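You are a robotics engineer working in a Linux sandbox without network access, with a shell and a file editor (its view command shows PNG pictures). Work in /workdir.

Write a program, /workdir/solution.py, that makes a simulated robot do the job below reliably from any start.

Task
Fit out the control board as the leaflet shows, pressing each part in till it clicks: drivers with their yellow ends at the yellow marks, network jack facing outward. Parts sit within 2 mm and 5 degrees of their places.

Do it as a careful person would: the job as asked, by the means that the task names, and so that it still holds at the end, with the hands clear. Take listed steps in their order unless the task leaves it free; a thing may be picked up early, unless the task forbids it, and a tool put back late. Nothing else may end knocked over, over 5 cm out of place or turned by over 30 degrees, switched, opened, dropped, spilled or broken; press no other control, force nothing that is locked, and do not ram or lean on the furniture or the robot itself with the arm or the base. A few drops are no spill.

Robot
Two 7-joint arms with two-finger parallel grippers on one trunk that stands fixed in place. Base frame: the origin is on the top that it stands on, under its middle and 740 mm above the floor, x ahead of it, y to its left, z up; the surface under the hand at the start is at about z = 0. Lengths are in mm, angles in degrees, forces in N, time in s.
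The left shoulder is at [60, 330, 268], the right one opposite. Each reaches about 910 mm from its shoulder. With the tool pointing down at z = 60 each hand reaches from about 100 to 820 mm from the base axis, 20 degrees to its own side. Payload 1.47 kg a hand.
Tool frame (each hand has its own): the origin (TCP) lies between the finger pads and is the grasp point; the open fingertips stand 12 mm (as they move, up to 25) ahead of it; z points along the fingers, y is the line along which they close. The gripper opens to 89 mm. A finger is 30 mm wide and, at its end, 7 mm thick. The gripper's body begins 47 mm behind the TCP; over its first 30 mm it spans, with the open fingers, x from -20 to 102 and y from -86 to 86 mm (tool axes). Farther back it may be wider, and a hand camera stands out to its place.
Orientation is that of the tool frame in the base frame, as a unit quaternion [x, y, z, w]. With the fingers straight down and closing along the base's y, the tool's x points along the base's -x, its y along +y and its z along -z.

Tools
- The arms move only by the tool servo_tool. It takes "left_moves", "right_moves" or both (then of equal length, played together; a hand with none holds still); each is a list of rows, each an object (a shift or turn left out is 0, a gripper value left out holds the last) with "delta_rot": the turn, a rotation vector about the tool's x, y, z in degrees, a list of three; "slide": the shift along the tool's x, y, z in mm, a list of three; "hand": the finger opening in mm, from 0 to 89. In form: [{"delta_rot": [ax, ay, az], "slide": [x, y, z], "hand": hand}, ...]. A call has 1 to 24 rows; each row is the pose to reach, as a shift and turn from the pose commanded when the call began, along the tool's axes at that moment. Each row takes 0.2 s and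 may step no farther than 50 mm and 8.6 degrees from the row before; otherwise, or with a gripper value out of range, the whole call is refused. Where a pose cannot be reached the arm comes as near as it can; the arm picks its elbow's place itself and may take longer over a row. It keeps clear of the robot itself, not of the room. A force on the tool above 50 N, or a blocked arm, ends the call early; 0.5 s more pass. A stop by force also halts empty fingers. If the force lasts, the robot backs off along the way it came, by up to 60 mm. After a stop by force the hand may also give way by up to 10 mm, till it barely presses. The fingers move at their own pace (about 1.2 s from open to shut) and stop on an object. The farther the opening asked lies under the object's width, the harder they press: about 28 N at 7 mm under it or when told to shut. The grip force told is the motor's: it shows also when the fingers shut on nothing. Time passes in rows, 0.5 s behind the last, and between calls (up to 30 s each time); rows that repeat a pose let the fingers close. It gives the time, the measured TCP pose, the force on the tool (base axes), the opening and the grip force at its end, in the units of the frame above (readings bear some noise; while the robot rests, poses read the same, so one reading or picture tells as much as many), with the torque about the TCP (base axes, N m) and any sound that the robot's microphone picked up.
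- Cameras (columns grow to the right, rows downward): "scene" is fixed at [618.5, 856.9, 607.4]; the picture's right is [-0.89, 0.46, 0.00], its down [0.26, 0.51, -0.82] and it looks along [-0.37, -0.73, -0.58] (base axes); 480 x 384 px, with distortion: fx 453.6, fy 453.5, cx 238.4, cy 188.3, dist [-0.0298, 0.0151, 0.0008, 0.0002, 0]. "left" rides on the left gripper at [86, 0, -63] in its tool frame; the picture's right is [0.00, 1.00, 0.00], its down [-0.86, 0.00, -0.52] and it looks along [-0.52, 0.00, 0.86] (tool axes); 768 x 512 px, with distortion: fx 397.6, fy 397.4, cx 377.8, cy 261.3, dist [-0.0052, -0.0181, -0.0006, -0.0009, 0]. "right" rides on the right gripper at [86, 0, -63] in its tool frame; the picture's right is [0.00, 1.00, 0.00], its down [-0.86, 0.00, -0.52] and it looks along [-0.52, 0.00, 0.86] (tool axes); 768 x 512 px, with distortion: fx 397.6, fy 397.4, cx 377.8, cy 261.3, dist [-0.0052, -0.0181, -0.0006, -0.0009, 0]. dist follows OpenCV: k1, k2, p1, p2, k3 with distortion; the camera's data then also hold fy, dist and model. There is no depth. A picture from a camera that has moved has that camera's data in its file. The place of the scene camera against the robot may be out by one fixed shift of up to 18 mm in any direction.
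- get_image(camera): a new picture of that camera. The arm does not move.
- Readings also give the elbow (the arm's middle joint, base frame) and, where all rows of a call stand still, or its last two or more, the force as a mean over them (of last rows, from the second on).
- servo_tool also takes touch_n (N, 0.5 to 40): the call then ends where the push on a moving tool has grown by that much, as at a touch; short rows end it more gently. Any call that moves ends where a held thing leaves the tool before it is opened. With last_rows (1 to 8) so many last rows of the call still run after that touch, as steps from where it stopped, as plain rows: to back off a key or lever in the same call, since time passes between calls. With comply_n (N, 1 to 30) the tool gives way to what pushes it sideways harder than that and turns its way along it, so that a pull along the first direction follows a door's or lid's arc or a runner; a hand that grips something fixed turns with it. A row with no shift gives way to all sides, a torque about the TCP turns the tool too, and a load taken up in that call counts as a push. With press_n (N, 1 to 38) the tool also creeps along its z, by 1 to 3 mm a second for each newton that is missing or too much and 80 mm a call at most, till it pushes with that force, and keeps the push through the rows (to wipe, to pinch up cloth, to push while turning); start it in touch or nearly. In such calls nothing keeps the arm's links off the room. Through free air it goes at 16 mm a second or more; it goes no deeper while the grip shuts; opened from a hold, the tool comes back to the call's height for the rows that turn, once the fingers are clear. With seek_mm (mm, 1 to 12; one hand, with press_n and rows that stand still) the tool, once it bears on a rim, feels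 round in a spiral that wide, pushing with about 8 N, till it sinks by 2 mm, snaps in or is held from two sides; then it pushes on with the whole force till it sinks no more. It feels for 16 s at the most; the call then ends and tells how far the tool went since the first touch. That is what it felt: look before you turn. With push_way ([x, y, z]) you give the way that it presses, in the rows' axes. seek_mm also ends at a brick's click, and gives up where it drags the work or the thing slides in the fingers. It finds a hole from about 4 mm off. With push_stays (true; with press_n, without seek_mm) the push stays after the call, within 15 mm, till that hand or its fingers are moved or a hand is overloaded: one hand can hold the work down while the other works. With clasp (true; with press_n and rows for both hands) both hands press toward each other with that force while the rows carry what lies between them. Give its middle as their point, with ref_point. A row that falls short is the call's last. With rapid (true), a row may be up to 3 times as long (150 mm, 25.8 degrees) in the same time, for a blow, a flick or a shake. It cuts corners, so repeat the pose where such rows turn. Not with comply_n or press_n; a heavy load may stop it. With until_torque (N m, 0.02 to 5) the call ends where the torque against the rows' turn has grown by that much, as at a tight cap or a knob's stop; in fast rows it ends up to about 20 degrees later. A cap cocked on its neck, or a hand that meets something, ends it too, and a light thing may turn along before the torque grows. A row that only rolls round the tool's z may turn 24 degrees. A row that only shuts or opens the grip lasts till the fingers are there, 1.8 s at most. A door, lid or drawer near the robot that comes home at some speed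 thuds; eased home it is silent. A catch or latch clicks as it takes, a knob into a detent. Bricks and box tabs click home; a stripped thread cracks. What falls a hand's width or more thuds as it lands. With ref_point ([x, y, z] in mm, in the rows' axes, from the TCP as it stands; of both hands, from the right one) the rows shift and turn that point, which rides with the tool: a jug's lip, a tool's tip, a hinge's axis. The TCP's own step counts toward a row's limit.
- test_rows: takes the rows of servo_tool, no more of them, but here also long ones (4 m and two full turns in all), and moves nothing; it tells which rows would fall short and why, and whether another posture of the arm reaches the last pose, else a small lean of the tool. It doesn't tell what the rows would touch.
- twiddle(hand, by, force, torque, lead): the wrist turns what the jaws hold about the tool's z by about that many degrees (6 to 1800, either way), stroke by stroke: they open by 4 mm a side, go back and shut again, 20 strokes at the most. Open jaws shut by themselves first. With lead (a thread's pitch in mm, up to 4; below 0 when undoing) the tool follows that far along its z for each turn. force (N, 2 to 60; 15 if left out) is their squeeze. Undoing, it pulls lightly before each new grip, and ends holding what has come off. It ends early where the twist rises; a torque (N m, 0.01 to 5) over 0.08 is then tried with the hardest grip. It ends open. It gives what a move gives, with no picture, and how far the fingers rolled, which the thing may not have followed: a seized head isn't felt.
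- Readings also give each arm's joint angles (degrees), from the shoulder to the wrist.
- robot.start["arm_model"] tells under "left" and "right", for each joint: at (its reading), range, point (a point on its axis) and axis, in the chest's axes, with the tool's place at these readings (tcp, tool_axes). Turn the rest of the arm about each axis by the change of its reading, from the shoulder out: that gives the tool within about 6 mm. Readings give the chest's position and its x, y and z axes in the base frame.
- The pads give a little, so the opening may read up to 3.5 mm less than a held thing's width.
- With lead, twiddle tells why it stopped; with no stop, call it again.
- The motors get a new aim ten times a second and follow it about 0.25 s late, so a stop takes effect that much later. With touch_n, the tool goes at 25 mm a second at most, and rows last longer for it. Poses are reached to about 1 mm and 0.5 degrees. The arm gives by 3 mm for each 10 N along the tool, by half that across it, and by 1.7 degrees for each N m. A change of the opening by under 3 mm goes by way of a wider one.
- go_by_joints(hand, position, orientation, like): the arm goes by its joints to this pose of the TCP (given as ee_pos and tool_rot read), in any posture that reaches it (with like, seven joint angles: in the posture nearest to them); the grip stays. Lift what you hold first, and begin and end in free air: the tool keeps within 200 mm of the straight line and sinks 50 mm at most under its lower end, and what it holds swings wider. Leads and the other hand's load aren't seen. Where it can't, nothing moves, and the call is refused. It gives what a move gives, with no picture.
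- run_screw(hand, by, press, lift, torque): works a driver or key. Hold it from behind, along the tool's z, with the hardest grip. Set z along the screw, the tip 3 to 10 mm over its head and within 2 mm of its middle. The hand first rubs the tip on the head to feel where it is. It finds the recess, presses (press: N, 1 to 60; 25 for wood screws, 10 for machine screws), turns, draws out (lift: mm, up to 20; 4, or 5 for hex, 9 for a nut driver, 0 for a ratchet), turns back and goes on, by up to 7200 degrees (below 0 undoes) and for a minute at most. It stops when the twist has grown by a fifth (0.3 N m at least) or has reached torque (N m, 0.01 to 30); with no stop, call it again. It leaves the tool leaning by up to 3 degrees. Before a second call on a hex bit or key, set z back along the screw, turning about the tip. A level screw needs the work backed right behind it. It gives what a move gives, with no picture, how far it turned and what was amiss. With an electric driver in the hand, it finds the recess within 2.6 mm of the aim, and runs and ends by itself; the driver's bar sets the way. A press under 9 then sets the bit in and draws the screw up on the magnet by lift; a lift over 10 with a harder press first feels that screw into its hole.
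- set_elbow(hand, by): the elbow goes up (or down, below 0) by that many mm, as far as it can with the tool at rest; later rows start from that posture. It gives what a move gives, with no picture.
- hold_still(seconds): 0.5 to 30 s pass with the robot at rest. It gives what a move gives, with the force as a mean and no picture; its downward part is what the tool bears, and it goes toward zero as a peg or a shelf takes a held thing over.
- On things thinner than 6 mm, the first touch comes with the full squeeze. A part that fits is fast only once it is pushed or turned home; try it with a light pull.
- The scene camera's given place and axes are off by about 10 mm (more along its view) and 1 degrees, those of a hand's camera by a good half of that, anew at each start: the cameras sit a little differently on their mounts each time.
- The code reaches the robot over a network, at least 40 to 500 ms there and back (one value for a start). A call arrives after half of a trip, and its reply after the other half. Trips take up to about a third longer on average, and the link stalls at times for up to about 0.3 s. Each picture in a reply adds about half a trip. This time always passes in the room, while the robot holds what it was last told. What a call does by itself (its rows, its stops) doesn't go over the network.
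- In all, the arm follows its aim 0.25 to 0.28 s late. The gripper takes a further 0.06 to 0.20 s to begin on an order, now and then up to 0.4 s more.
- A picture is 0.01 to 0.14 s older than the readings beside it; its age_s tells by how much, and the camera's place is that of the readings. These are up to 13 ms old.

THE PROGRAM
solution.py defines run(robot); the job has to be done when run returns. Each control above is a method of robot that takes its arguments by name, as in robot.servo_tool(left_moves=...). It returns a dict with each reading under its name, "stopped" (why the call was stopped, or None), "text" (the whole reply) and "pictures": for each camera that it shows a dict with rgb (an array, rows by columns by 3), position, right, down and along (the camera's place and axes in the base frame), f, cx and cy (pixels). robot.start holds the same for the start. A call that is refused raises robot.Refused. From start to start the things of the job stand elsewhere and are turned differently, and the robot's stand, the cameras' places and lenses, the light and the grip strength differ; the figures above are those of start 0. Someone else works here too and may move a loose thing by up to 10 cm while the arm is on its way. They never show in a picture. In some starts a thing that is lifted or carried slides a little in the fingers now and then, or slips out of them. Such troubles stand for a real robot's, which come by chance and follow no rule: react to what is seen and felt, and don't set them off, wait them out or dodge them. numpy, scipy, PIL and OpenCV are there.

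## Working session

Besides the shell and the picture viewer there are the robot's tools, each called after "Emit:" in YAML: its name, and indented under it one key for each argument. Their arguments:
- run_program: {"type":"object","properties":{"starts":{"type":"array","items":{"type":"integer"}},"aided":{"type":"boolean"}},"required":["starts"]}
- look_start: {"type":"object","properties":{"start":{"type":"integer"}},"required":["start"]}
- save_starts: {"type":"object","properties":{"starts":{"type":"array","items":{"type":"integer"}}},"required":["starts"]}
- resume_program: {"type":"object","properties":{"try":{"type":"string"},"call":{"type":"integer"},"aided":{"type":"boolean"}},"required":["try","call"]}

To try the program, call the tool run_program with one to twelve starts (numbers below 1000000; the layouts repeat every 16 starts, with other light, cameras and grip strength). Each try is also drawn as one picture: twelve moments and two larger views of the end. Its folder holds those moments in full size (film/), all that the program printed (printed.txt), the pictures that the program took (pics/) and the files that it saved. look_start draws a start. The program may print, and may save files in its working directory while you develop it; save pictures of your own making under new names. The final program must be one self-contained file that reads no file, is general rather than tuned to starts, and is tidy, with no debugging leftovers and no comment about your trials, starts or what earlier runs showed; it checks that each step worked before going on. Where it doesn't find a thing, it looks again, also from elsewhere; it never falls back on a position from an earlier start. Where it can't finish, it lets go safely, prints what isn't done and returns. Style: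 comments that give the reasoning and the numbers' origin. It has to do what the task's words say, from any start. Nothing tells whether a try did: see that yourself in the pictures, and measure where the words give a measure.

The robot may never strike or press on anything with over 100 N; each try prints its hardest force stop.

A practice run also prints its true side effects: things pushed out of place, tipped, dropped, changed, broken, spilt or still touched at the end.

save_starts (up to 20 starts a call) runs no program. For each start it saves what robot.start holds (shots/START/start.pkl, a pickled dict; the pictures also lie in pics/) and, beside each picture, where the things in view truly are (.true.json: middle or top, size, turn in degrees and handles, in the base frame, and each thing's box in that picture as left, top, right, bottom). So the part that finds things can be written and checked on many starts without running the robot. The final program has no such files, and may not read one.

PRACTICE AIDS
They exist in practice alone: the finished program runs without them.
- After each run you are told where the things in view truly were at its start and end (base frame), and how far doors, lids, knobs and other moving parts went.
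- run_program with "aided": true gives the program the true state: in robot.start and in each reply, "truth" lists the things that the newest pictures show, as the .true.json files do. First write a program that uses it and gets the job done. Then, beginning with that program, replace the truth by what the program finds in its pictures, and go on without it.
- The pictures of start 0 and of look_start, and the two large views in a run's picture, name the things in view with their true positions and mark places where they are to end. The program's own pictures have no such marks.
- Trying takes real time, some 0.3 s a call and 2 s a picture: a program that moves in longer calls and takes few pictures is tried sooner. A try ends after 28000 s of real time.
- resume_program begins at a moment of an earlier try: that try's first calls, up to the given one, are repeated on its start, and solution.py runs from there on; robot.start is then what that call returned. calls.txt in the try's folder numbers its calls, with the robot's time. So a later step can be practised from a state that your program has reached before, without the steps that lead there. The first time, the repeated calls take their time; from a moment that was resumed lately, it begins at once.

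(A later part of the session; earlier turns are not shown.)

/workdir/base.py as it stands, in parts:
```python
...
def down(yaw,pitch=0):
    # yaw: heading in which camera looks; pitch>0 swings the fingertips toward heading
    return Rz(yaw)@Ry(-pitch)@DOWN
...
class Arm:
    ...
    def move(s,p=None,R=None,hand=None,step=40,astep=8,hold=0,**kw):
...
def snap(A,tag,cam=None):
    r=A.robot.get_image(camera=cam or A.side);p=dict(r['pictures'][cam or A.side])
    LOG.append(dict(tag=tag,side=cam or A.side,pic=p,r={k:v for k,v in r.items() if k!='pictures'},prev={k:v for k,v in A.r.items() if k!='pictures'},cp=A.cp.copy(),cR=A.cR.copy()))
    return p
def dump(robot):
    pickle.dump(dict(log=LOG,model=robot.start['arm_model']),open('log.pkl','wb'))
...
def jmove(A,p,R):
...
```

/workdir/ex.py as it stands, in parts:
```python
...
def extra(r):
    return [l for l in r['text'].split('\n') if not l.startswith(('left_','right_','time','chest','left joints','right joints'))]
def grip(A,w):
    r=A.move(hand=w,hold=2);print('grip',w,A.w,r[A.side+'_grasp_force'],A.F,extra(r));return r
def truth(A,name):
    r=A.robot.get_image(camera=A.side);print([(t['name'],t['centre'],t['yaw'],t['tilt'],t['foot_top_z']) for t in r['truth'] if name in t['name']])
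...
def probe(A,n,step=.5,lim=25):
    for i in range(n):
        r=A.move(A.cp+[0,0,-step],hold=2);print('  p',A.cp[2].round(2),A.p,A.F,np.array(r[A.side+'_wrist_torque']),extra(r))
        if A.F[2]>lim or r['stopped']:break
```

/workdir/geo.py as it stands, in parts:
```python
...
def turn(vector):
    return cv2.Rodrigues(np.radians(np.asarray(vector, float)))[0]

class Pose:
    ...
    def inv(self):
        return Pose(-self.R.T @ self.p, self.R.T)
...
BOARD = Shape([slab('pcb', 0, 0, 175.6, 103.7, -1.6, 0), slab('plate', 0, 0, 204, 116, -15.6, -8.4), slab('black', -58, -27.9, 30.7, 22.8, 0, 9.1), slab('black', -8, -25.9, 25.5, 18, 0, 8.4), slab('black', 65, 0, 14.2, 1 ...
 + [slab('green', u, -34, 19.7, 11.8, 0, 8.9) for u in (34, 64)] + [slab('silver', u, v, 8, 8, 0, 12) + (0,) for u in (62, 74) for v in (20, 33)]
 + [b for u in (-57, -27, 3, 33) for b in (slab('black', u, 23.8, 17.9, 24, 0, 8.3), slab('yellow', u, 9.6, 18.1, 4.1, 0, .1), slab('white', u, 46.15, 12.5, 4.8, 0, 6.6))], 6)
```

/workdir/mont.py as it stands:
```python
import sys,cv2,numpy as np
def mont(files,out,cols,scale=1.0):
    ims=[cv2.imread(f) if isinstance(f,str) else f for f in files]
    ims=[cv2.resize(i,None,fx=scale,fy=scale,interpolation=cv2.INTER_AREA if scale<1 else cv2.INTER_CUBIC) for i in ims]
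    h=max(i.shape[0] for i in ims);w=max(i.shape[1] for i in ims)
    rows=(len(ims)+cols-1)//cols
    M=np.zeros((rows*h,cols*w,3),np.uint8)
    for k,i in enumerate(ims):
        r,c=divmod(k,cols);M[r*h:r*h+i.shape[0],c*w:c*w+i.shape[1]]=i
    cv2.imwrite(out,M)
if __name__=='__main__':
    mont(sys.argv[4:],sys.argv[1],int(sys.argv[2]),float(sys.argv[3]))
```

```bash
cd /workdir; head -36 runs/007_start0/printed.txt | cut -c1-230; python3 -c "
from base import *
from mont import mont
D=pickle.load(open('runs/007_start0/log.pkl','rb'))
print([(i,e['tag']) for i,e in enumerate(D['log'])])
mont([e['pic']['rgb'][150:450,230:530,::-1].copy() for e in D['log']],'v/a.png',4,1.5)
"
```

```text
  j [  39.  -42.   -0.  127.    0.   95. -111.] [39.2, -41.5, -0.3, 126.9, -0.3, 94.6, -111.3] [ 0.  -0.2  0.1] 3.6
  j [ -5.   4.  -0. 136.  -0.  40.  34.] [-12.5, 3.7, 8.1, 135.9, -0.7, 40.5, 34.8] [-0.4 -0.5 -0.6] 6.9
grip 26 25.7 0.1 [ 0.4 -1.3 -0.5] []
   goto 0 [0.04 0.15 1.3 ] [-0.11 -0.04 -0.42]
   goto 1 [-0.36  0.25 -0.4 ] [-0.11 -0.04  0.09]
   goto 2 [ 0.64 -0.35 -0.3 ] [-0.11 -0.04  0.09]
   goto 3 [-0.06  0.15 -0.4 ] [ 0.33 -0.25  0.2 ]
   goto 0 [ 0.24 -0.75 -0.1 ] [0.06 0.51 0.09]
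   goto 1 [-1.06  0.45 -0.2 ] [-0.11 -0.04 -0.42]
   goto 2 [ 0.84  0.75 -0.2 ] [-0.11 -0.04  0.2 ]
   goto 3 [ 0.14 -0.55  1.1 ] [-0.11 -0.04  0.09]
grip 0 14.2 27.9 [ 0.9  1.1 -0.3] []
[486.8 363.2  38.2]
  j [ 73.   9.  -0. 120. 102.  -2.  80.] [67.5, 9.4, 5.5, 119.9, 103.3, -2.9, 78.0] [-0.4 -0.4 -0.4] 27.9
stopped stopped in row 14 (right hand): the force on the tool passed its limit at 58 N (the readings are from after the stop) (hand on the other arm); the commanded pose is now the measured one
refused it found no way there; nothing moved [ 260 -170  380]
  j [ 14.  -9.   0. 149.  -0.  40. -31.] [15.2, -8.8, -1.1, 148.9, -0.2, 39.6, -30.5] [-0.2 -0.3  0.2] 40.9
   goto 0 [ 0.71 -0.02 -0.1 ] [ 0.19  0.17 -0.39]
   goto 1 [ 0.31  0.18 -0.1 ] [0.19 0.17 0.08]
   goto 2 [-0.79 -0.12 -0.2 ] [-0.09 -0.21  0.08]
   goto 3 [-0.29  0.78 -0.4 ] [-0.09 -0.21  0.08]
  p 61.6 [412.  242.2  62.3] [ 0.1  1.  -0.5] [-0.01  0.01  0.03] ['stops so far: 1, the hardest at 58 N']
  p 60.9 [412.2 242.1  61.4] [0.1 0.  0.6] [0. 0. 0.] ['stops so far: 1, the hardest at 58 N']
  p 60.2 [412.3 241.9  61.2] [-0.9 -0.6  4.2] [-0.03  0.05  0.01] ['stops so far: 1, the hardest at 58 N']
  p 59.5 [412.3 241.8  61.1] [-0.8 -0.5  3.1] [-0.01  0.01  0.  ] ['stops so far: 1, the hardest at 58 N']
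  p 58.8 [412.  241.5  58.7] [ 0.7 -0.1  0.4] [-0.02  0.01 -0.02] ['stops so far: 1, the hardest at 58 N']
  p 58.1 [412.  241.5  58.7] [-0.8 -0.8  0.6] [-0.06  0.02 -0.04] ['stops so far: 1, the hardest at 58 N']
  p 57.4 [412.1 241.4  57.8] [0.7 0.2 0.2] [-0.02  0.    0.02] ['stops so far: 1, the hardest at 58 N']
  p 56.7 [412.2 241.4  57.3] [ 0.1 -0.2  1.8] [0. 0. 0.] ['stops so far: 1, the hardest at 58 N']
  p 56.0 [412.3 241.4  57.2] [-0.5 -0.3  2.4] [0.   0.02 0.01] ['stops so far: 1, the hardest at 58 N']
  p 55.3 [412.1 241.2  56.4] [-0.5 -0.5  4. ] [ 0.01  0.03 -0.02] ['heard: snap', 'stops so far: 1, the hardest at 58 N']
  p 54.6 [412.1 241.2  56.3] [-0.6 -0.9  3. ] [ 0.    0.03 -0.03] ['stops so far: 1, the hardest at 58 N']
  p 53.9 [412.2 241.3  56.3] [-3.5 -2.   6.3] [0.03 0.05 0.01] ['stops so far: 1, the hardest at 58 N']
  p 53.2 [412.2 241.3  56.3] [-3.8 -1.6  8.3] [0.01 0.06 0.03] ['stops so far: 1, the hardest at 58 N']
  p 52.5 [412.2 241.3  56.3] [-5.2 -1.6 11.2] [-0.02  0.15  0.06] ['stops so far: 1, the hardest at 58 N']
  p 51.8 [412.2 241.3  56.3] [-5.9 -1.4 10.1] [0.   0.1  0.01] ['stops so far: 1, the hardest at 58 N']
[(0, 'pre'), (1, 'held'), (2, 'held'), (3, 'side'), (4, 'side'), (5, 'side'), (6, 'side'), (7, 'side'), (8, 'hover'), (9, 'in'), (10, 'out')]
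```

View /workdir/v/a.png

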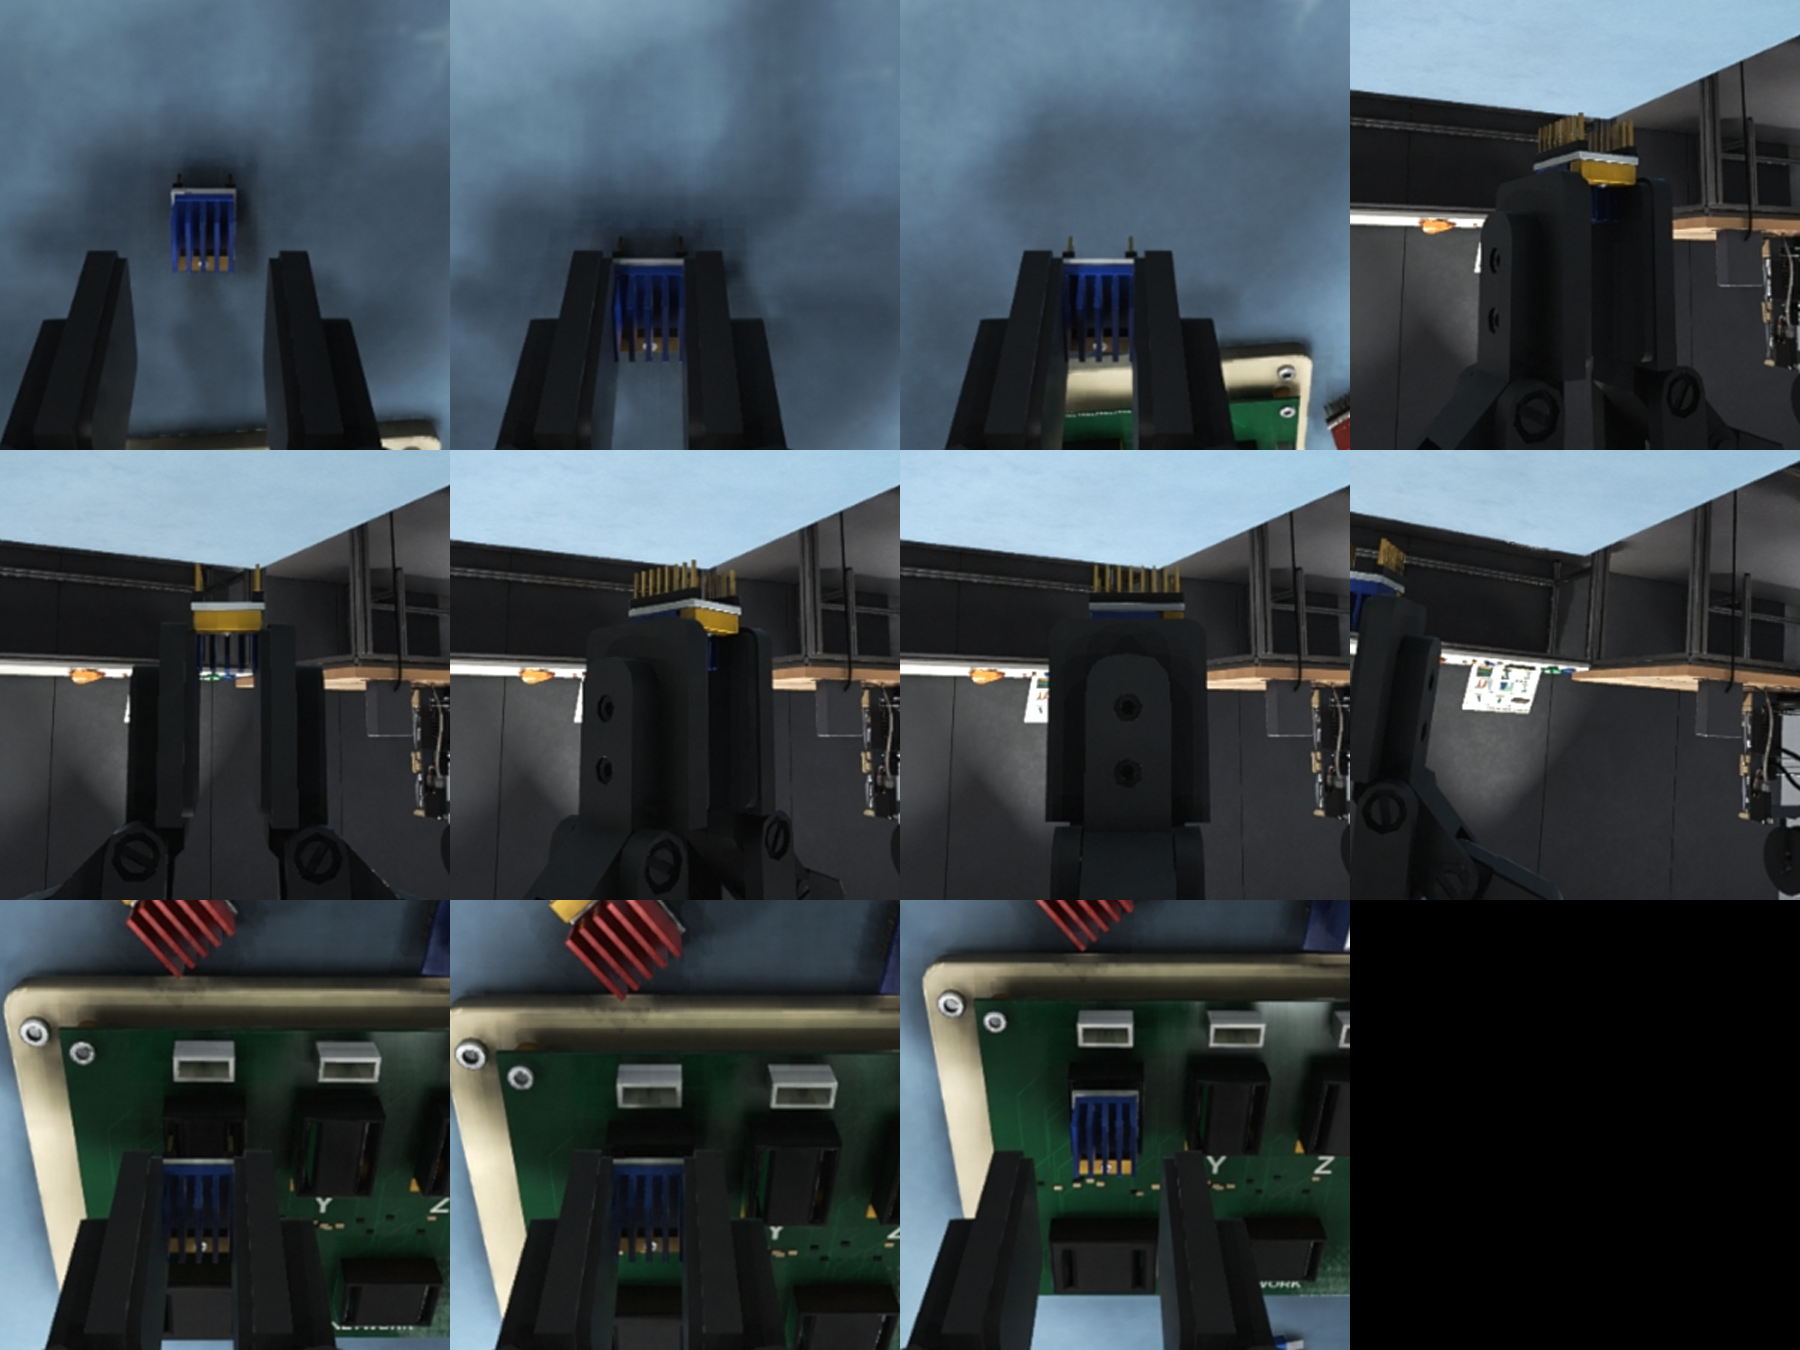

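```bash
cd /workdir
cat > solution.py <<'E'
import sys; sys.path.insert(0,'/workdir')
from ex import *
def run(robot):
    L=Arm(robot,'left');R=Arm(robot,'right')
    B=Pose([353.6,219.6,15.6],turn([0,0,-135]))
    R.move(R.p+[0,0,90]);jmove(L,[350,500,300],down(-90))
    F=Pose([269.68,278.35,2.4],turn([0,0,57])@turn([0,90,0]))
    g=F([0,0,-2.5]);g[2]=26.2
    jmove(R,g+[0,0,70],down(57));grip(R,28);t=g+[0,0,50]
    for hold in (0,3):
        for d in ([0,0,20],[0,0,20],[20,0,0],[-20,0,0],[0,20,0],[0,-20,0],[0,0,3]):
            R.move(t+d);R.move(t,hold=hold);e=R.p-t;R.move(t);print(hold,d,e,R.p-t)
    for k in range(3):
        R.move(t+[10,-10,10]);c=t.copy();R.move(c,hold=1);o=[R.p-t]
        for i in range(5):
            c=c-.6*(R.p-t);R.move(c,hold=1);o.append(R.p-t)
        print(*o,c-t)
    R.move(g+[0,0,25]);snap(R,'pre');R.move(g,step=10,hold=2);print(R.p-g);grip(R,0);snap(R,'held');rel=Pose(R.p,R.R).inv()*F
    R.move(R.cp+[0,0,70]);snap(R,'held');truth(R,'fuse')
    G=Pose([300,60,130],down(60,40));jmove(R,G.p,G.R);Fw=Pose(R.p,R.R)*rel;truth(R,'fuse');print(Fw([0,0,9.5]))
    for sg in (1,-1):
        y=Fw.R[:,0]*sg;z=-Fw.R[:,2];TR=np.array([np.cross(y,z),y,z]).T
        if jmove(L,Fw([0,0,38+60]),TR) is not None:break
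    grip(L,14);snap(L,'T');L.move(Fw([0,0,38+15]),hold=1);snap(L,'T');snap(R,'G')
    r=L.move(Fw([0,0,38.3]),step=3,hold=2,touch_n=4);print(Fw.inv()(L.p),extra(r));snap(L,'T');snap(R,'G')
    grip(L,0);snap(L,'T');grip(R,30);L.move(Fw([0,0,38+25]),step=10);snap(L,'T');snap(R,'G');truth(L,'fuse')
    L.move(Fw([0,0,38+70]));jmove(R,[260,-170,380],down(-30))
    y=-135-90
    jmove(L,B([-48.2,-28,90]),down(y));L.move(B([-48.2,-28,9.1+38.3+3]),hold=2);snap(L,'hover');print(B.inv()(L.p))
    L.move(L.cp+[0,0,-2]);probe(L,20,.8,15)
    snap(L,'in');truth(L,'fuse')
    r=L.move(L.cp+[0,0,3]);grip(L,10);L.move(L.cp+[0,0,30]);snap(L,'out');truth(L,'fuse')
    dump(robot)
E
```

```text
(no output)
```

Emit:
run_program:
  starts: [0]
  aided: true

```text
start 0: the program ran to its end; ended at 143 s after 126 calls; force stops 2, the hardest at 50 N; side effects: none; picture: runs/008_start0/film.png
truly, at the start (base frame, mm): blue motor driver middle [485.0, 362.0, 11.0], turned -51.0 degrees; blue motor driver middle [264.0, 372.0, 11.0], turned -111.0 degrees; blue motor driver middle [612.0, 310.0, 11.0], turned -2.0 degrees; red motor driver middle [453.0, 208.0, 11.0], turned 85.0 degrees; network module middle [405.0, 165.0, 12.0], turned 40.0 degrees; red fuse middle [218.0, 269.0, 2.0], turned -104.0 degrees; blue fuse middle [274.0, 286.0, 2.0], turned 57.0 degrees; fuse cover middle [466.0, 129.0, 13.0], turned 66.0 degrees; terminal block middle [72.0, 107.0, 11.0], turned -111.0 degrees; terminal block middle [323.0, 33.0, 11.0], turned 110.0 degrees; control board leaflet middle [564.0, 23.0, 133.0], turned -134.0 degrees
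truly, at the end (base frame, mm): blue motor driver middle [485.0, 362.0, 11.0], turned -51.0 degrees; blue motor driver middle [264.0, 372.0, 11.0], turned -111.0 degrees; blue motor driver middle [612.0, 310.0, 11.0], turned -2.0 degrees; red motor driver middle [453.0, 208.0, 11.0], turned 85.0 degrees; network module middle [405.0, 165.0, 12.0], turned 40.0 degrees; red fuse middle [218.0, 269.0, 2.0], turned -104.0 degrees; blue fuse middle [270.0, 289.0, 2.0], turned 57.0 degrees; fuse cover middle [466.0, 129.0, 13.0], turned 66.0 degrees; terminal block middle [72.0, 107.0, 11.0], turned -111.0 degrees; terminal block middle [323.0, 33.0, 11.0], turned 110.0 degrees; fuse rack middle [194.0, 88.0, 7.0], turned -135.0 degrees; control board leaflet middle [564.0, 23.0, 133.0], turned -134.0 degrees
 -0.3] [-0.02 -0.02 -0.05] ['stops so far: 2, the hardest at 50 N']
  p 62.4 [367.3 273.5  62.3] [ 0.6  0.5 -0.1] [0.02 0.03 0.02] ['stops so far: 2, the hardest at 50 N']
  p 61.6 [367.4 273.5  61. ] [-0.1  0.4 -0.1] [0.   0.   0.01] ['stops so far: 2, the hardest at 50 N']
  p 60.8 [367.5 273.5  61.1] [-0.1 -0.6 -0.6] [-0.01 -0.01 -0.01] ['stops so far: 2, the hardest at 50 N']
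  p 60.0 [368.1 274.7  60. ] [ 0.2  1.1 -0.6] [0.01 0.02 0.02] ['stops so far: 2, the hardest at 50 N']
  p 59.2 [368.2 273.9  59.3] [ 0.1 -0.9  0.2] [ 0.04  0.01 -0.03] ['stops so far: 2, the hardest at 50 N']
  p 58.4 [368.2 274.   58.4] [-0.3 -0.3 -0.3] [0.01 0.   0.02] ['stops so far: 2, the hardest at 50 N']
  p 57.6 [368.  273.9  57.4] [-0.3 -0.4  0.2] [-0.03 -0.01  0.02] ['stops so far: 2, the hardest at 50 N']
  p 56.8 [367.6 273.   57.6] [0.  0.7 0.4] [0.02 0.03 0.03] ['stops so far: 2, the hardest at 50 N']
  p 56.0 [367.9 272.9  56.3] [-0.6  0.   0.4] [ 0.02 -0.01 -0.01] ['stops so far: 2, the hardest at 50 N']
  p 55.2 [367.8 273.1  55.1] [-0.8 -0.9  0.1] [-0.04  0.02  0.03] ['stops so far: 2, the hardest at 50 N']
  p 54.4 [367.9 273.1  54.2] [0.5 0.3 0.1] [ 0.    0.02 -0.01] ['stops so far: 2, the hardest at 50 N']
  p 53.6 [367.7 272.9  53.3] [0.3 0.3 0.9] [ 0.01 -0.02 -0.03] ['stops so far: 2, the hardest at 50 N']
  p 52.8 [367.8 272.9  53.3] [-0.6  0.3  0.9] [-0.02 -0.06 -0.01] ['stops so far: 2, the hardest at 50 N']
  p 52.0 [367.7 272.9  52.3] [-0.5 -0.3 -0.8] [-0.01  0.01 -0.02] ['stops so far: 2, the hardest at 50 N']
  p 51.2 [367.8 273.   51.1] [ 0.   0.4 -0.2] [0.05 0.02 0.  ] ['stops so far: 2, the hardest at 50 N']
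  p 50.4 [367.7 273.   50.3] [ 0.3 -0.1 -0.5] [-0.01  0.02 -0.02] ['stops so far: 2, the hardest at 50 N']
  p 49.6 [368.  273.   50.1] [ 0.1 -0.1  3.1] [-0.02  0.04 -0.01] ['stops so far: 2, the hardest at 50 N']
  p 48.8 [368.  273.   50.1] [0.1 0.2 2.6] [ 0.03  0.04 -0.01] ['stops so far: 2, the hardest at 50 N']
  p 48.0 [367.9 273.   50.1] [ 0.8 -0.7  5.1] [0.04 0.03 0.01] ['stops so far: 2, the hardest at 50 N']
[('red fuse', [218.0, 269.0, 2.0], -104.0, 88, [-1.0, 5.0]), ('blue fuse', [270.0, 289.0, 2.0], 57.0, 88, [-1.0, 5.0]), ('fuse cover', [466.0, 129.0, 13.0], 66.0, 0, [0.0, 26.0])]
grip 10 10.1 0.0 [0.2 0.5 0.1] ['stops so far: 2, the hardest at 50 N']
[('red fuse', [218.0, 269.0, 2.0], -104.0, 88, [-1.0, 5.0]), ('blue fuse', [270.0, 289.0, 2.0], 57.0, 88, [-1.0, 5.0]), ('fuse cover', [466.0, 129.0, 13.0], 66.0, 0, [0.0, 26.0])]
```

```bash
cd /workdir; cat runs/008_start0/printed.txt | cut -c1-260; cat solution.py
```

```text
  j [-30. -28.   0. 131.  -0.  76.  60.] [-29.7, -28.1, -0.6, 131.7, -0.2, 76.3, 59.9] [ 0.1  0.1 -0.5] 4.1
  j [  71.   41.    0.   80.   -0.   59. -166.] [68.6, 41.1, 3.3, 80.2, -2.6, 58.8, -164.4] [ 0.4 -0.3 -0.1] 6.5
grip 28 27.9 0.1 [ 0.6 -1.1 -1. ] []
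0 [0, 0, 20] [-0.02  0.55  0.2 ] [-0.22  0.35  0.  ]
0 [0, 0, 20] [ 0.38 -0.25  1.3 ] [ 0.38 -0.35 -0.2 ]
0 [20, 0, 0] [ 0.08 -0.25  0.2 ] [ 0.38 -0.35  0.  ]
0 [-20, 0, 0] [-0.02 -0.95  0.  ] [-0.12 -0.95  0.1 ]
0 [0, 20, 0] [ 0.48 -0.35 -0.3 ] [ 0.58 -0.15 -0.5 ]
0 [0, -20, 0] [ 0.58 -0.35 -0.7 ] [ 0.48 -0.55 -0.6 ]
0 [0, 0, 3] [ 0.28 -0.35 -0.7 ] [ 0.48 -0.45 -0.6 ]
3 [0, 0, 20] [-0.22 -0.45 -0.4 ] [-0.12 -0.45 -0.2 ]
3 [0, 0, 20] [ 0.58 -0.55  0.1 ] [ 0.58 -0.45  0.2 ]
3 [20, 0, 0] [ 0.68 -1.05  0.  ] [ 0.68 -1.05  0.  ]
3 [-20, 0, 0] [0.48 0.55 0.  ] [0.48 0.55 0.  ]
3 [0, 20, 0] [-0.42  0.25 -0.5 ] [-0.42  0.25 -0.5 ]
3 [0, -20, 0] [-1.02 -0.35 -0.4 ] [-1.02 -0.35 -0.4 ]
3 [0, 0, 3] [-0.72  0.15  0.  ] [-0.72  0.15  0.1 ]
[ 0.48 -0.65 -0.2 ] [-0.52 -0.25 -0.3 ] [-0.02  0.25  0.7 ] [ 0.08  0.55 -0.5 ] [0.08 0.55 0.8 ] [-0.52 -0.35  0.6 ] [-0.06 -0.26 -0.3 ]
[-0.92  0.35  0.6 ] [ 0.18 -0.05 -0.4 ] [ 0.18  0.05 -0.2 ] [ 0.18  0.05 -0.3 ] [ 0.18  0.05 -0.2 ] [ 0.18  0.05 -0.2 ] [ 0.12 -0.26  0.3 ]
[-0.32 -0.15 -0.5 ] [0.18 0.25 0.4 ] [0.18 0.15 0.2 ] [0.18 0.15 0.3 ] [-0.32 -0.15  0.3 ] [-0.22 -0.25 -1.1 ] [ 0.06 -0.14 -0.42]
[ 0.68 -0.05 -1.  ]
grip 0 18.2 27.9 [0.7 0.6 0.3] []
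[('red fuse', [218.0, 269.0, 2.0], -104.0, 88, [-1.0, 5.0]), ('blue fuse', [274.0, 286.0, 72.0], 59.0, 88, [69.0, 75.0]), ('fuse cover', [466.0, 129.0, 13.0], 66.0, 0, [0.0, 26.0])]
refused it found no way there; nothing moved [300.  60. 130.]
[('red fuse', [218.0, 269.0, 2.0], -104.0, 88, [-1.0, 5.0]), ('blue fuse', [274.0, 286.0, 72.0], 59.0, 88, [69.0, 75.0]), ('fuse cover', [466.0, 129.0, 13.0], 66.0, 0, [0.0, 26.0])]
[273.51 286.09  71.88]
  j [-32.  47.   0. 110.  26. 111. 100.] [-29.6, 42.5, -2.7, 111.1, 26.9, 109.5, 99.5] [6.9 5.2 8.2] 88.4
stopped stopped in row 1 (left hand): the force on the tool passed its limit at 50 N (the readings are from after the stop); the commanded pose is now the measured one
grip 14 60.9 0.1 [-1.8 -0.4 -0.1] ['stops so far: 1, the hardest at 50 N', 'stopped in row 1 (left hand): the force on the tool passed its limit at 50 N (the readings are from after the stop); the commanded pose is now the measured one']
stopped stopped in row 3 (left hand): the force on the tool passed its limit at 50 N (the readings are from after the stop); the commanded pose is now the measured one
stopped stopped in row 5 (left hand): the force on the tool changed by as much as was asked; the commanded pose now lies on the row's line, as far along as the tool got
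[-3.51 -1.54 57.96] ['stops so far: 2, the hardest at 50 N', "stopped in row 5 (left hand): the force on the tool changed by as much as was asked; the commanded pose now lies on the row's line, as far along as the tool got"]
grip 0 0.0 22.7 [ 0.6  0.2 -0.4] ['stops so far: 2, the hardest at 50 N']
grip 30 29.6 0.1 [-0.6  0.2 -0.1] ['stops so far: 2, the hardest at 50 N']
[('red fuse', [218.0, 269.0, 2.0], -104.0, 88, [-1.0, 5.0]), ('blue fuse', [270.0, 289.0, 2.0], 57.0, 88, [-1.0, 5.0]), ('fuse cover', [466.0, 129.0, 13.0], 66.0, 0, [0.0, 26.0]), ('fuse rack', [194.0, 88.0, 7.0], -135.0, 0, [0.0, 13.0])]
  j [  39.  -42.   -0.  127.    0.   95. -111.] [39.7, -41.6, -0.8, 127.0, -0.3, 94.6, -111.0] [-0.1 -0.4  0.4] 104.5
  j [ 10. -19.   0. 158.  -0.  41. -35.] [10.6, -18.9, 0.0, 158.4, -0.2, 40.3, -34.3] [ 0.1 -0.5  0.1] 108.0
[-47.52 -28.85  50.3 ]
  p 63.2 [367.3 273.6  63.1] [-1.4 -0.3 -0.3] [-0.02 -0.02 -0.05] ['stops so far: 2, the hardest at 50 N']
  p 62.4 [367.3 273.5  62.3] [ 0.6  0.5 -0.1] [0.02 0.03 0.02] ['stops so far: 2, the hardest at 50 N']
  p 61.6 [367.4 273.5  61. ] [-0.1  0.4 -0.1] [0.   0.   0.01] ['stops so far: 2, the hardest at 50 N']
  p 60.8 [367.5 273.5  61.1] [-0.1 -0.6 -0.6] [-0.01 -0.01 -0.01] ['stops so far: 2, the hardest at 50 N']
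  p 60.0 [368.1 274.7  60. ] [ 0.2  1.1 -0.6] [0.01 0.02 0.02] ['stops so far: 2, the hardest at 50 N']
  p 59.2 [368.2 273.9  59.3] [ 0.1 -0.9  0.2] [ 0.04  0.01 -0.03] ['stops so far: 2, the hardest at 50 N']
  p 58.4 [368.2 274.   58.4] [-0.3 -0.3 -0.3] [0.01 0.   0.02] ['stops so far: 2, the hardest at 50 N']
  p 57.6 [368.  273.9  57.4] [-0.3 -0.4  0.2] [-0.03 -0.01  0.02] ['stops so far: 2, the hardest at 50 N']
  p 56.8 [367.6 273.   57.6] [0.  0.7 0.4] [0.02 0.03 0.03] ['stops so far: 2, the hardest at 50 N']
  p 56.0 [367.9 272.9  56.3] [-0.6  0.   0.4] [ 0.02 -0.01 -0.01] ['stops so far: 2, the hardest at 50 N']
  p 55.2 [367.8 273.1  55.1] [-0.8 -0.9  0.1] [-0.04  0.02  0.03] ['stops so far: 2, the hardest at 50 N']
  p 54.4 [367.9 273.1  54.2] [0.5 0.3 0.1] [ 0.    0.02 -0.01] ['stops so far: 2, the hardest at 50 N']
  p 53.6 [367.7 272.9  53.3] [0.3 0.3 0.9] [ 0.01 -0.02 -0.03] ['stops so far: 2, the hardest at 50 N']
  p 52.8 [367.8 272.9  53.3] [-0.6  0.3  0.9] [-0.02 -0.06 -0.01] ['stops so far: 2, the hardest at 50 N']
  p 52.0 [367.7 272.9  52.3] [-0.5 -0.3 -0.8] [-0.01  0.01 -0.02] ['stops so far: 2, the hardest at 50 N']
  p 51.2 [367.8 273.   51.1] [ 0.   0.4 -0.2] [0.05 0.02 0.  ] ['stops so far: 2, the hardest at 50 N']
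  p 50.4 [367.7 273.   50.3] [ 0.3 -0.1 -0.5] [-0.01  0.02 -0.02] ['stops so far: 2, the hardest at 50 N']
  p 49.6 [368.  273.   50.1] [ 0.1 -0.1  3.1] [-0.02  0.04 -0.01] ['stops so far: 2, the hardest at 50 N']
  p 48.8 [368.  273.   50.1] [0.1 0.2 2.6] [ 0.03  0.04 -0.01] ['stops so far: 2, the hardest at 50 N']
  p 48.0 [367.9 273.   50.1] [ 0.8 -0.7  5.1] [0.04 0.03 0.01] ['stops so far: 2, the hardest at 50 N']
[('red fuse', [218.0, 269.0, 2.0], -104.0, 88, [-1.0, 5.0]), ('blue fuse', [270.0, 289.0, 2.0], 57.0, 88, [-1.0, 5.0]), ('fuse cover', [466.0, 129.0, 13.0], 66.0, 0, [0.0, 26.0])]
grip 10 10.1 0.0 [0.2 0.5 0.1] ['stops so far: 2, the hardest at 50 N']
[('red fuse', [218.0, 269.0, 2.0], -104.0, 88, [-1.0, 5.0]), ('blue fuse', [270.0, 289.0, 2.0], 57.0, 88, [-1.0, 5.0]), ('fuse cover', [466.0, 129.0, 13.0], 66.0, 0, [0.0, 26.0])]
import sys; sys.path.insert(0,'/workdir')
from ex import *
def run(robot):
    L=Arm(robot,'left');R=Arm(robot,'right')
    B=Pose([353.6,219.6,15.6],turn([0,0,-135]))
    R.move(R.p+[0,0,90]);jmove(L,[350,500,300],down(-90))
    F=Pose([269.68,278.35,2.4],turn([0,0,57])@turn([0,90,0]))
    g=F([0,0,-2.5]);g[2]=26.2
    jmove(R,g+[0,0,70],down(57));grip(R,28);t=g+[0,0,50]
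    for hold in (0,3):
        for d in ([0,0,20],[0,0,20],[20,0,0],[-20,0,0],[0,20,0],[0,-20,0],[0,0,3]):
            R.move(t+d);R.move(t,hold=hold);e=R.p-t;R.move(t);print(hold,d,e,R.p-t)
    for k in range(3):
        R.move(t+[10,-10,10]);c=t.copy();R.move(c,hold=1);o=[R.p-t]
        for i in range(5):
            c=c-.6*(R.p-t);R.move(c,hold=1);o.append(R.p-t)
        print(*o,c-t)
    R.move(g+[0,0,25]);snap(R,'pre');R.move(g,step=10,hold=2);print(R.p-g);grip(R,0);snap(R,'held');rel=Pose(R.p,R.R).inv()*F
    R.move(R.cp+[0,0,70]);snap(R,'held');truth(R,'fuse')
    G=Pose([300,60,130],down(60,40));jmove(R,G.p,G.R);Fw=Pose(R.p,R.R)*rel;truth(R,'fuse');print(Fw([0,0,9.5]))
    for sg in (1,-1):
        y=Fw.R[:,0]*sg;z=-Fw.R[:,2];TR=np.array([np.cross(y,z),y,z]).T
        if jmove(L,Fw([0,0,38+60]),TR) is not None:break
    grip(L,14);snap(L,'T');L.move(Fw([0,0,38+15]),hold=1);snap(L,'T');snap(R,'G')
    r=L.move(Fw([0,0,38.3]),step=3,hold=2,touch_n=4);print(Fw.inv()(L.p),extra(r));snap(L,'T');snap(R,'G')
    grip(L,0);snap(L,'T');grip(R,30);L.move(Fw([0,0,38+25]),step=10);snap(L,'T');snap(R,'G');truth(L,'fuse')
    L.move(Fw([0,0,38+70]));jmove(R,[260,-170,380],down(-30))
    y=-135-90
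    jmove(L,B([-48.2,-28,90]),down(y));L.move(B([-48.2,-28,9.1+38.3+3]),hold=2);snap(L,'hover');print(B.inv()(L.p))
    L.move(L.cp+[0,0,-2]);probe(L,20,.8,15)
    snap(L,'in');truth(L,'fuse')
    r=L.move(L.cp+[0,0,3]);grip(L,10);L.move(L.cp+[0,0,30]);snap(L,'out');truth(L,'fuse')
    dump(robot)
```

```bash
cd /workdir; cat base.py ex.py mont.py
```

```text
import numpy as np, cv2, pickle, os, sys
from scipy.spatial.transform import Rotation as Rot
def unit(v):
    v=np.asarray(v,float); return v/np.linalg.norm(v)
def Rz(d): return Rot.from_euler('z',d,degrees=True).as_matrix()
def Ry(d): return Rot.from_euler('y',d,degrees=True).as_matrix()
def Rx(d): return Rot.from_euler('x',d,degrees=True).as_matrix()
DOWN=np.diag([-1.,1,-1])
def down(yaw,pitch=0):
    # yaw: heading in which camera looks; pitch>0 swings the fingertips toward heading
    return Rz(yaw)@Ry(-pitch)@DOWN
CAM_P=np.array([86.,0,-63])
class Arm:
    def __init__(s,robot,side):
        s.robot=robot;s.side=side;s.take(robot.start);s.cp=s.p.copy();s.cR=s.R.copy()
    def take(s,r):
        s.r=r;s.p=np.array(r[s.side+'_ee_pos'],float);s.R=Rot.from_quat(r[s.side+'_tool_rot']).as_matrix()
        s.F=np.array(r[s.side+'_ft_force']);s.w=r[s.side+'_grip_width'];s.q=r[s.side+'_joint angles']
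    def rows(s,poses,hand=None):
        out=[]
        for p,R in poses:
            row={'slide':(s.cR.T@(p-s.cp)).tolist(),'delta_rot':Rot.from_matrix(s.cR.T@R).as_rotvec(degrees=True).tolist()}
            if hand is not None: row['hand']=hand
            out.append(row)
        return out
    def move(s,p=None,R=None,hand=None,step=40,astep=8,hold=0,**kw):
        p=s.cp if p is None else np.array(p,float);R=s.cR if R is None else R
        rv=Rot.from_matrix(s.cR.T@R).as_rotvec()
        n=int(max(1,np.ceil(np.linalg.norm(p-s.cp)/step),np.ceil(np.degrees(np.linalg.norm(rv))/astep)))
        poses=[(s.cp+(p-s.cp)*k/n,s.cR@Rot.from_rotvec(rv*k/n).as_matrix()) for k in range(1,n+1)]+[(p,R)]*hold
        while poses:
            ch,poses=poses[:20],poses[20:]
            r=s.robot.servo_tool(**{s.side+'_moves':s.rows(ch,hand)},**kw)
            s.take(r)
            if r['stopped']:
                print('stopped',r['stopped']);s.cp=s.p.copy();s.cR=s.R.copy();break
            s.cp,s.cR=ch[-1]
        return r
    def pic(s):
        r=s.robot.get_image(camera=s.side);return r['pictures'][s.side]
LOG=[]
def snap(A,tag,cam=None):
    r=A.robot.get_image(camera=cam or A.side);p=dict(r['pictures'][cam or A.side])
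    LOG.append(dict(tag=tag,side=cam or A.side,pic=p,r={k:v for k,v in r.items() if k!='pictures'},prev={k:v for k,v in A.r.items() if k!='pictures'},cp=A.cp.copy(),cR=A.cR.copy()))
    return p
def dump(robot):
    pickle.dump(dict(log=LOG,model=robot.start['arm_model']),open('log.pkl','wb'))
def look(A,target,yaw,pitch,dist,tag='',roll=0):
    Rm=down(yaw,pitch)@Rx(roll);al=Rm@unit([-0.518,0,0.8554])
    p=np.array(target)-al*dist-Rm@CAM_P
    r=A.move(p,Rm,hold=1)
    print(tag,np.round(p,1),np.round(A.p-p,1),A.q,r['time']);return snap(A,tag)

class Kin:
    def __init__(s,m,side):
        s.at=np.radians(m['at']);s.pt=np.array(m['point'],float)+[0,0,268];s.ax=np.array([unit(a) for a in m['axis']])
        s.tcp=np.array(m['tcp'])+[0,0,268];s.R0=Rot.from_matrix(np.array(m['tool_axes']).T).as_matrix();s.rng=np.radians(m['range']);s.side=side
        s.K=[np.array([[0,-a[2],a[1]],[a[2],0,-a[0]],[-a[1],a[0],0]]) for a in s.ax]
    def fk(s,q):
        R=np.eye(3);t=np.zeros(3);P=np.zeros((7,3));A=np.zeros((7,3))
        for i in range(7):
            P[i]=R@s.pt[i]+t;A[i]=R@s.ax[i];d=q[i]-s.at[i]
            Rj=np.eye(3)+np.sin(d)*s.K[i]+(1-np.cos(d))*s.K[i]@s.K[i]
            t=t+R@(s.pt[i]-Rj@s.pt[i]);R=R@Rj
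        return R@s.tcp+t,R@s.R0,P,A
    def ik(s,p,R):
        sg=1 if s.side=='right' else -1
        d=p-R[:,2]*150-s.pt[0];az=np.arctan2(d[1],d[0])
        best=None
        for q7 in (0,-2.2,2.2):
            q=np.array([sg*az,0,0,1.8,0,1.3,q7])
            for it in range(60):
                pp,RR,P,A=s.fk(q)
                e=np.r_[(p-pp)/300,cv2.Rodrigues(R@RR.T)[0].ravel(),-q[2]]
                J=np.vstack([np.cross(A,pp-P).T/300,A.T,np.eye(7)[2]])
                dq=np.linalg.solve(J.T@J+1e-4*np.eye(7),J.T@e)
                q=np.clip(q+dq*min(1,0.5/np.abs(dq).max()),s.rng[:,0],s.rng[:,1])
                if np.abs(e).max()<2e-4:return q
        return None
def jmove(A,p,R):
    if not hasattr(A,'K'):A.K=Kin(A.robot.start['arm_model'][A.side],A.side)
    q=A.K.ik(np.array(p,float),R)
    if q is None: print('no ik',p);return None
    try:r=A.robot.go_by_joints(hand=A.side,position=list(map(float,p)),orientation=Rot.from_matrix(R).as_quat().tolist(),like=np.degrees(q).tolist())
    except A.robot.Refused as e:
        print('refused',e,np.round(p));return None
    A.take(r);A.cp=np.array(p,float);A.cR=R
    if r['stopped']:print('STOP',r['stopped']);A.cp=A.p.copy();A.cR=A.R.copy()
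    print('  j',np.round(np.degrees(q)),A.q,np.round(A.p-p,1),r['time'])
    return r
def jlook(A,target,yaw,pitch,dist,tag='',roll=0):
    Rm=down(yaw,pitch)@Rx(roll);al=Rm@unit([-0.518,0,0.8554])
    p=np.array(target)-al*dist-Rm@CAM_P
    if jmove(A,p,Rm) is not None:return snap(A,tag)
from base import *
from geo import Pose,turn
np.set_printoptions(precision=2,suppress=True,linewidth=170)
def goto(A,p,R=None,tol=.15,n=4,verbose=False,**kw):
    p=np.array(p,float);R=A.cR if R is None else R
    for i in range(n):
        A.cp=A.p.copy();A.cR=A.R.copy();r=A.move(p,R,**kw)
        e=A.p-p;a=Rot.from_matrix(A.R@R.T).as_rotvec(degrees=True)
        if verbose:print('   goto',i,e,a)
        if np.abs(e).max()<tol or r['stopped']:break
    return r
def extra(r):
    return [l for l in r['text'].split('\n') if not l.startswith(('left_','right_','time','chest','left joints','right joints'))]
def grip(A,w):
    r=A.move(hand=w,hold=2);print('grip',w,A.w,r[A.side+'_grasp_force'],A.F,extra(r));return r
def truth(A,name):
    r=A.robot.get_image(camera=A.side);print([(t['name'],t['centre'],t['yaw'],t['tilt'],t['foot_top_z']) for t in r['truth'] if name in t['name']])
def show(H,C,t,tag,yaws):
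    # H holds, C looks
    for y in yaws:
        H.move(t,down(y));snap(C,tag)
def probe(A,n,step=.5,lim=25):
    for i in range(n):
        r=A.move(A.cp+[0,0,-step],hold=2);print('  p',A.cp[2].round(2),A.p,A.F,np.array(r[A.side+'_wrist_torque']),extra(r))
        if A.F[2]>lim or r['stopped']:break
import sys,cv2,numpy as np
def mont(files,out,cols,scale=1.0):
    ims=[cv2.imread(f) if isinstance(f,str) else f for f in files]
    ims=[cv2.resize(i,None,fx=scale,fy=scale,interpolation=cv2.INTER_AREA if scale<1 else cv2.INTER_CUBIC) for i in ims]
    h=max(i.shape[0] for i in ims);w=max(i.shape[1] for i in ims)
    rows=(len(ims)+cols-1)//cols
    M=np.zeros((rows*h,cols*w,3),np.uint8)
    for k,i in enumerate(ims):
        r,c=divmod(k,cols);M[r*h:r*h+i.shape[0],c*w:c*w+i.shape[1]]=i
    cv2.imwrite(out,M)
if __name__=='__main__':
    mont(sys.argv[4:],sys.argv[1],int(sys.argv[2]),float(sys.argv[3]))
```

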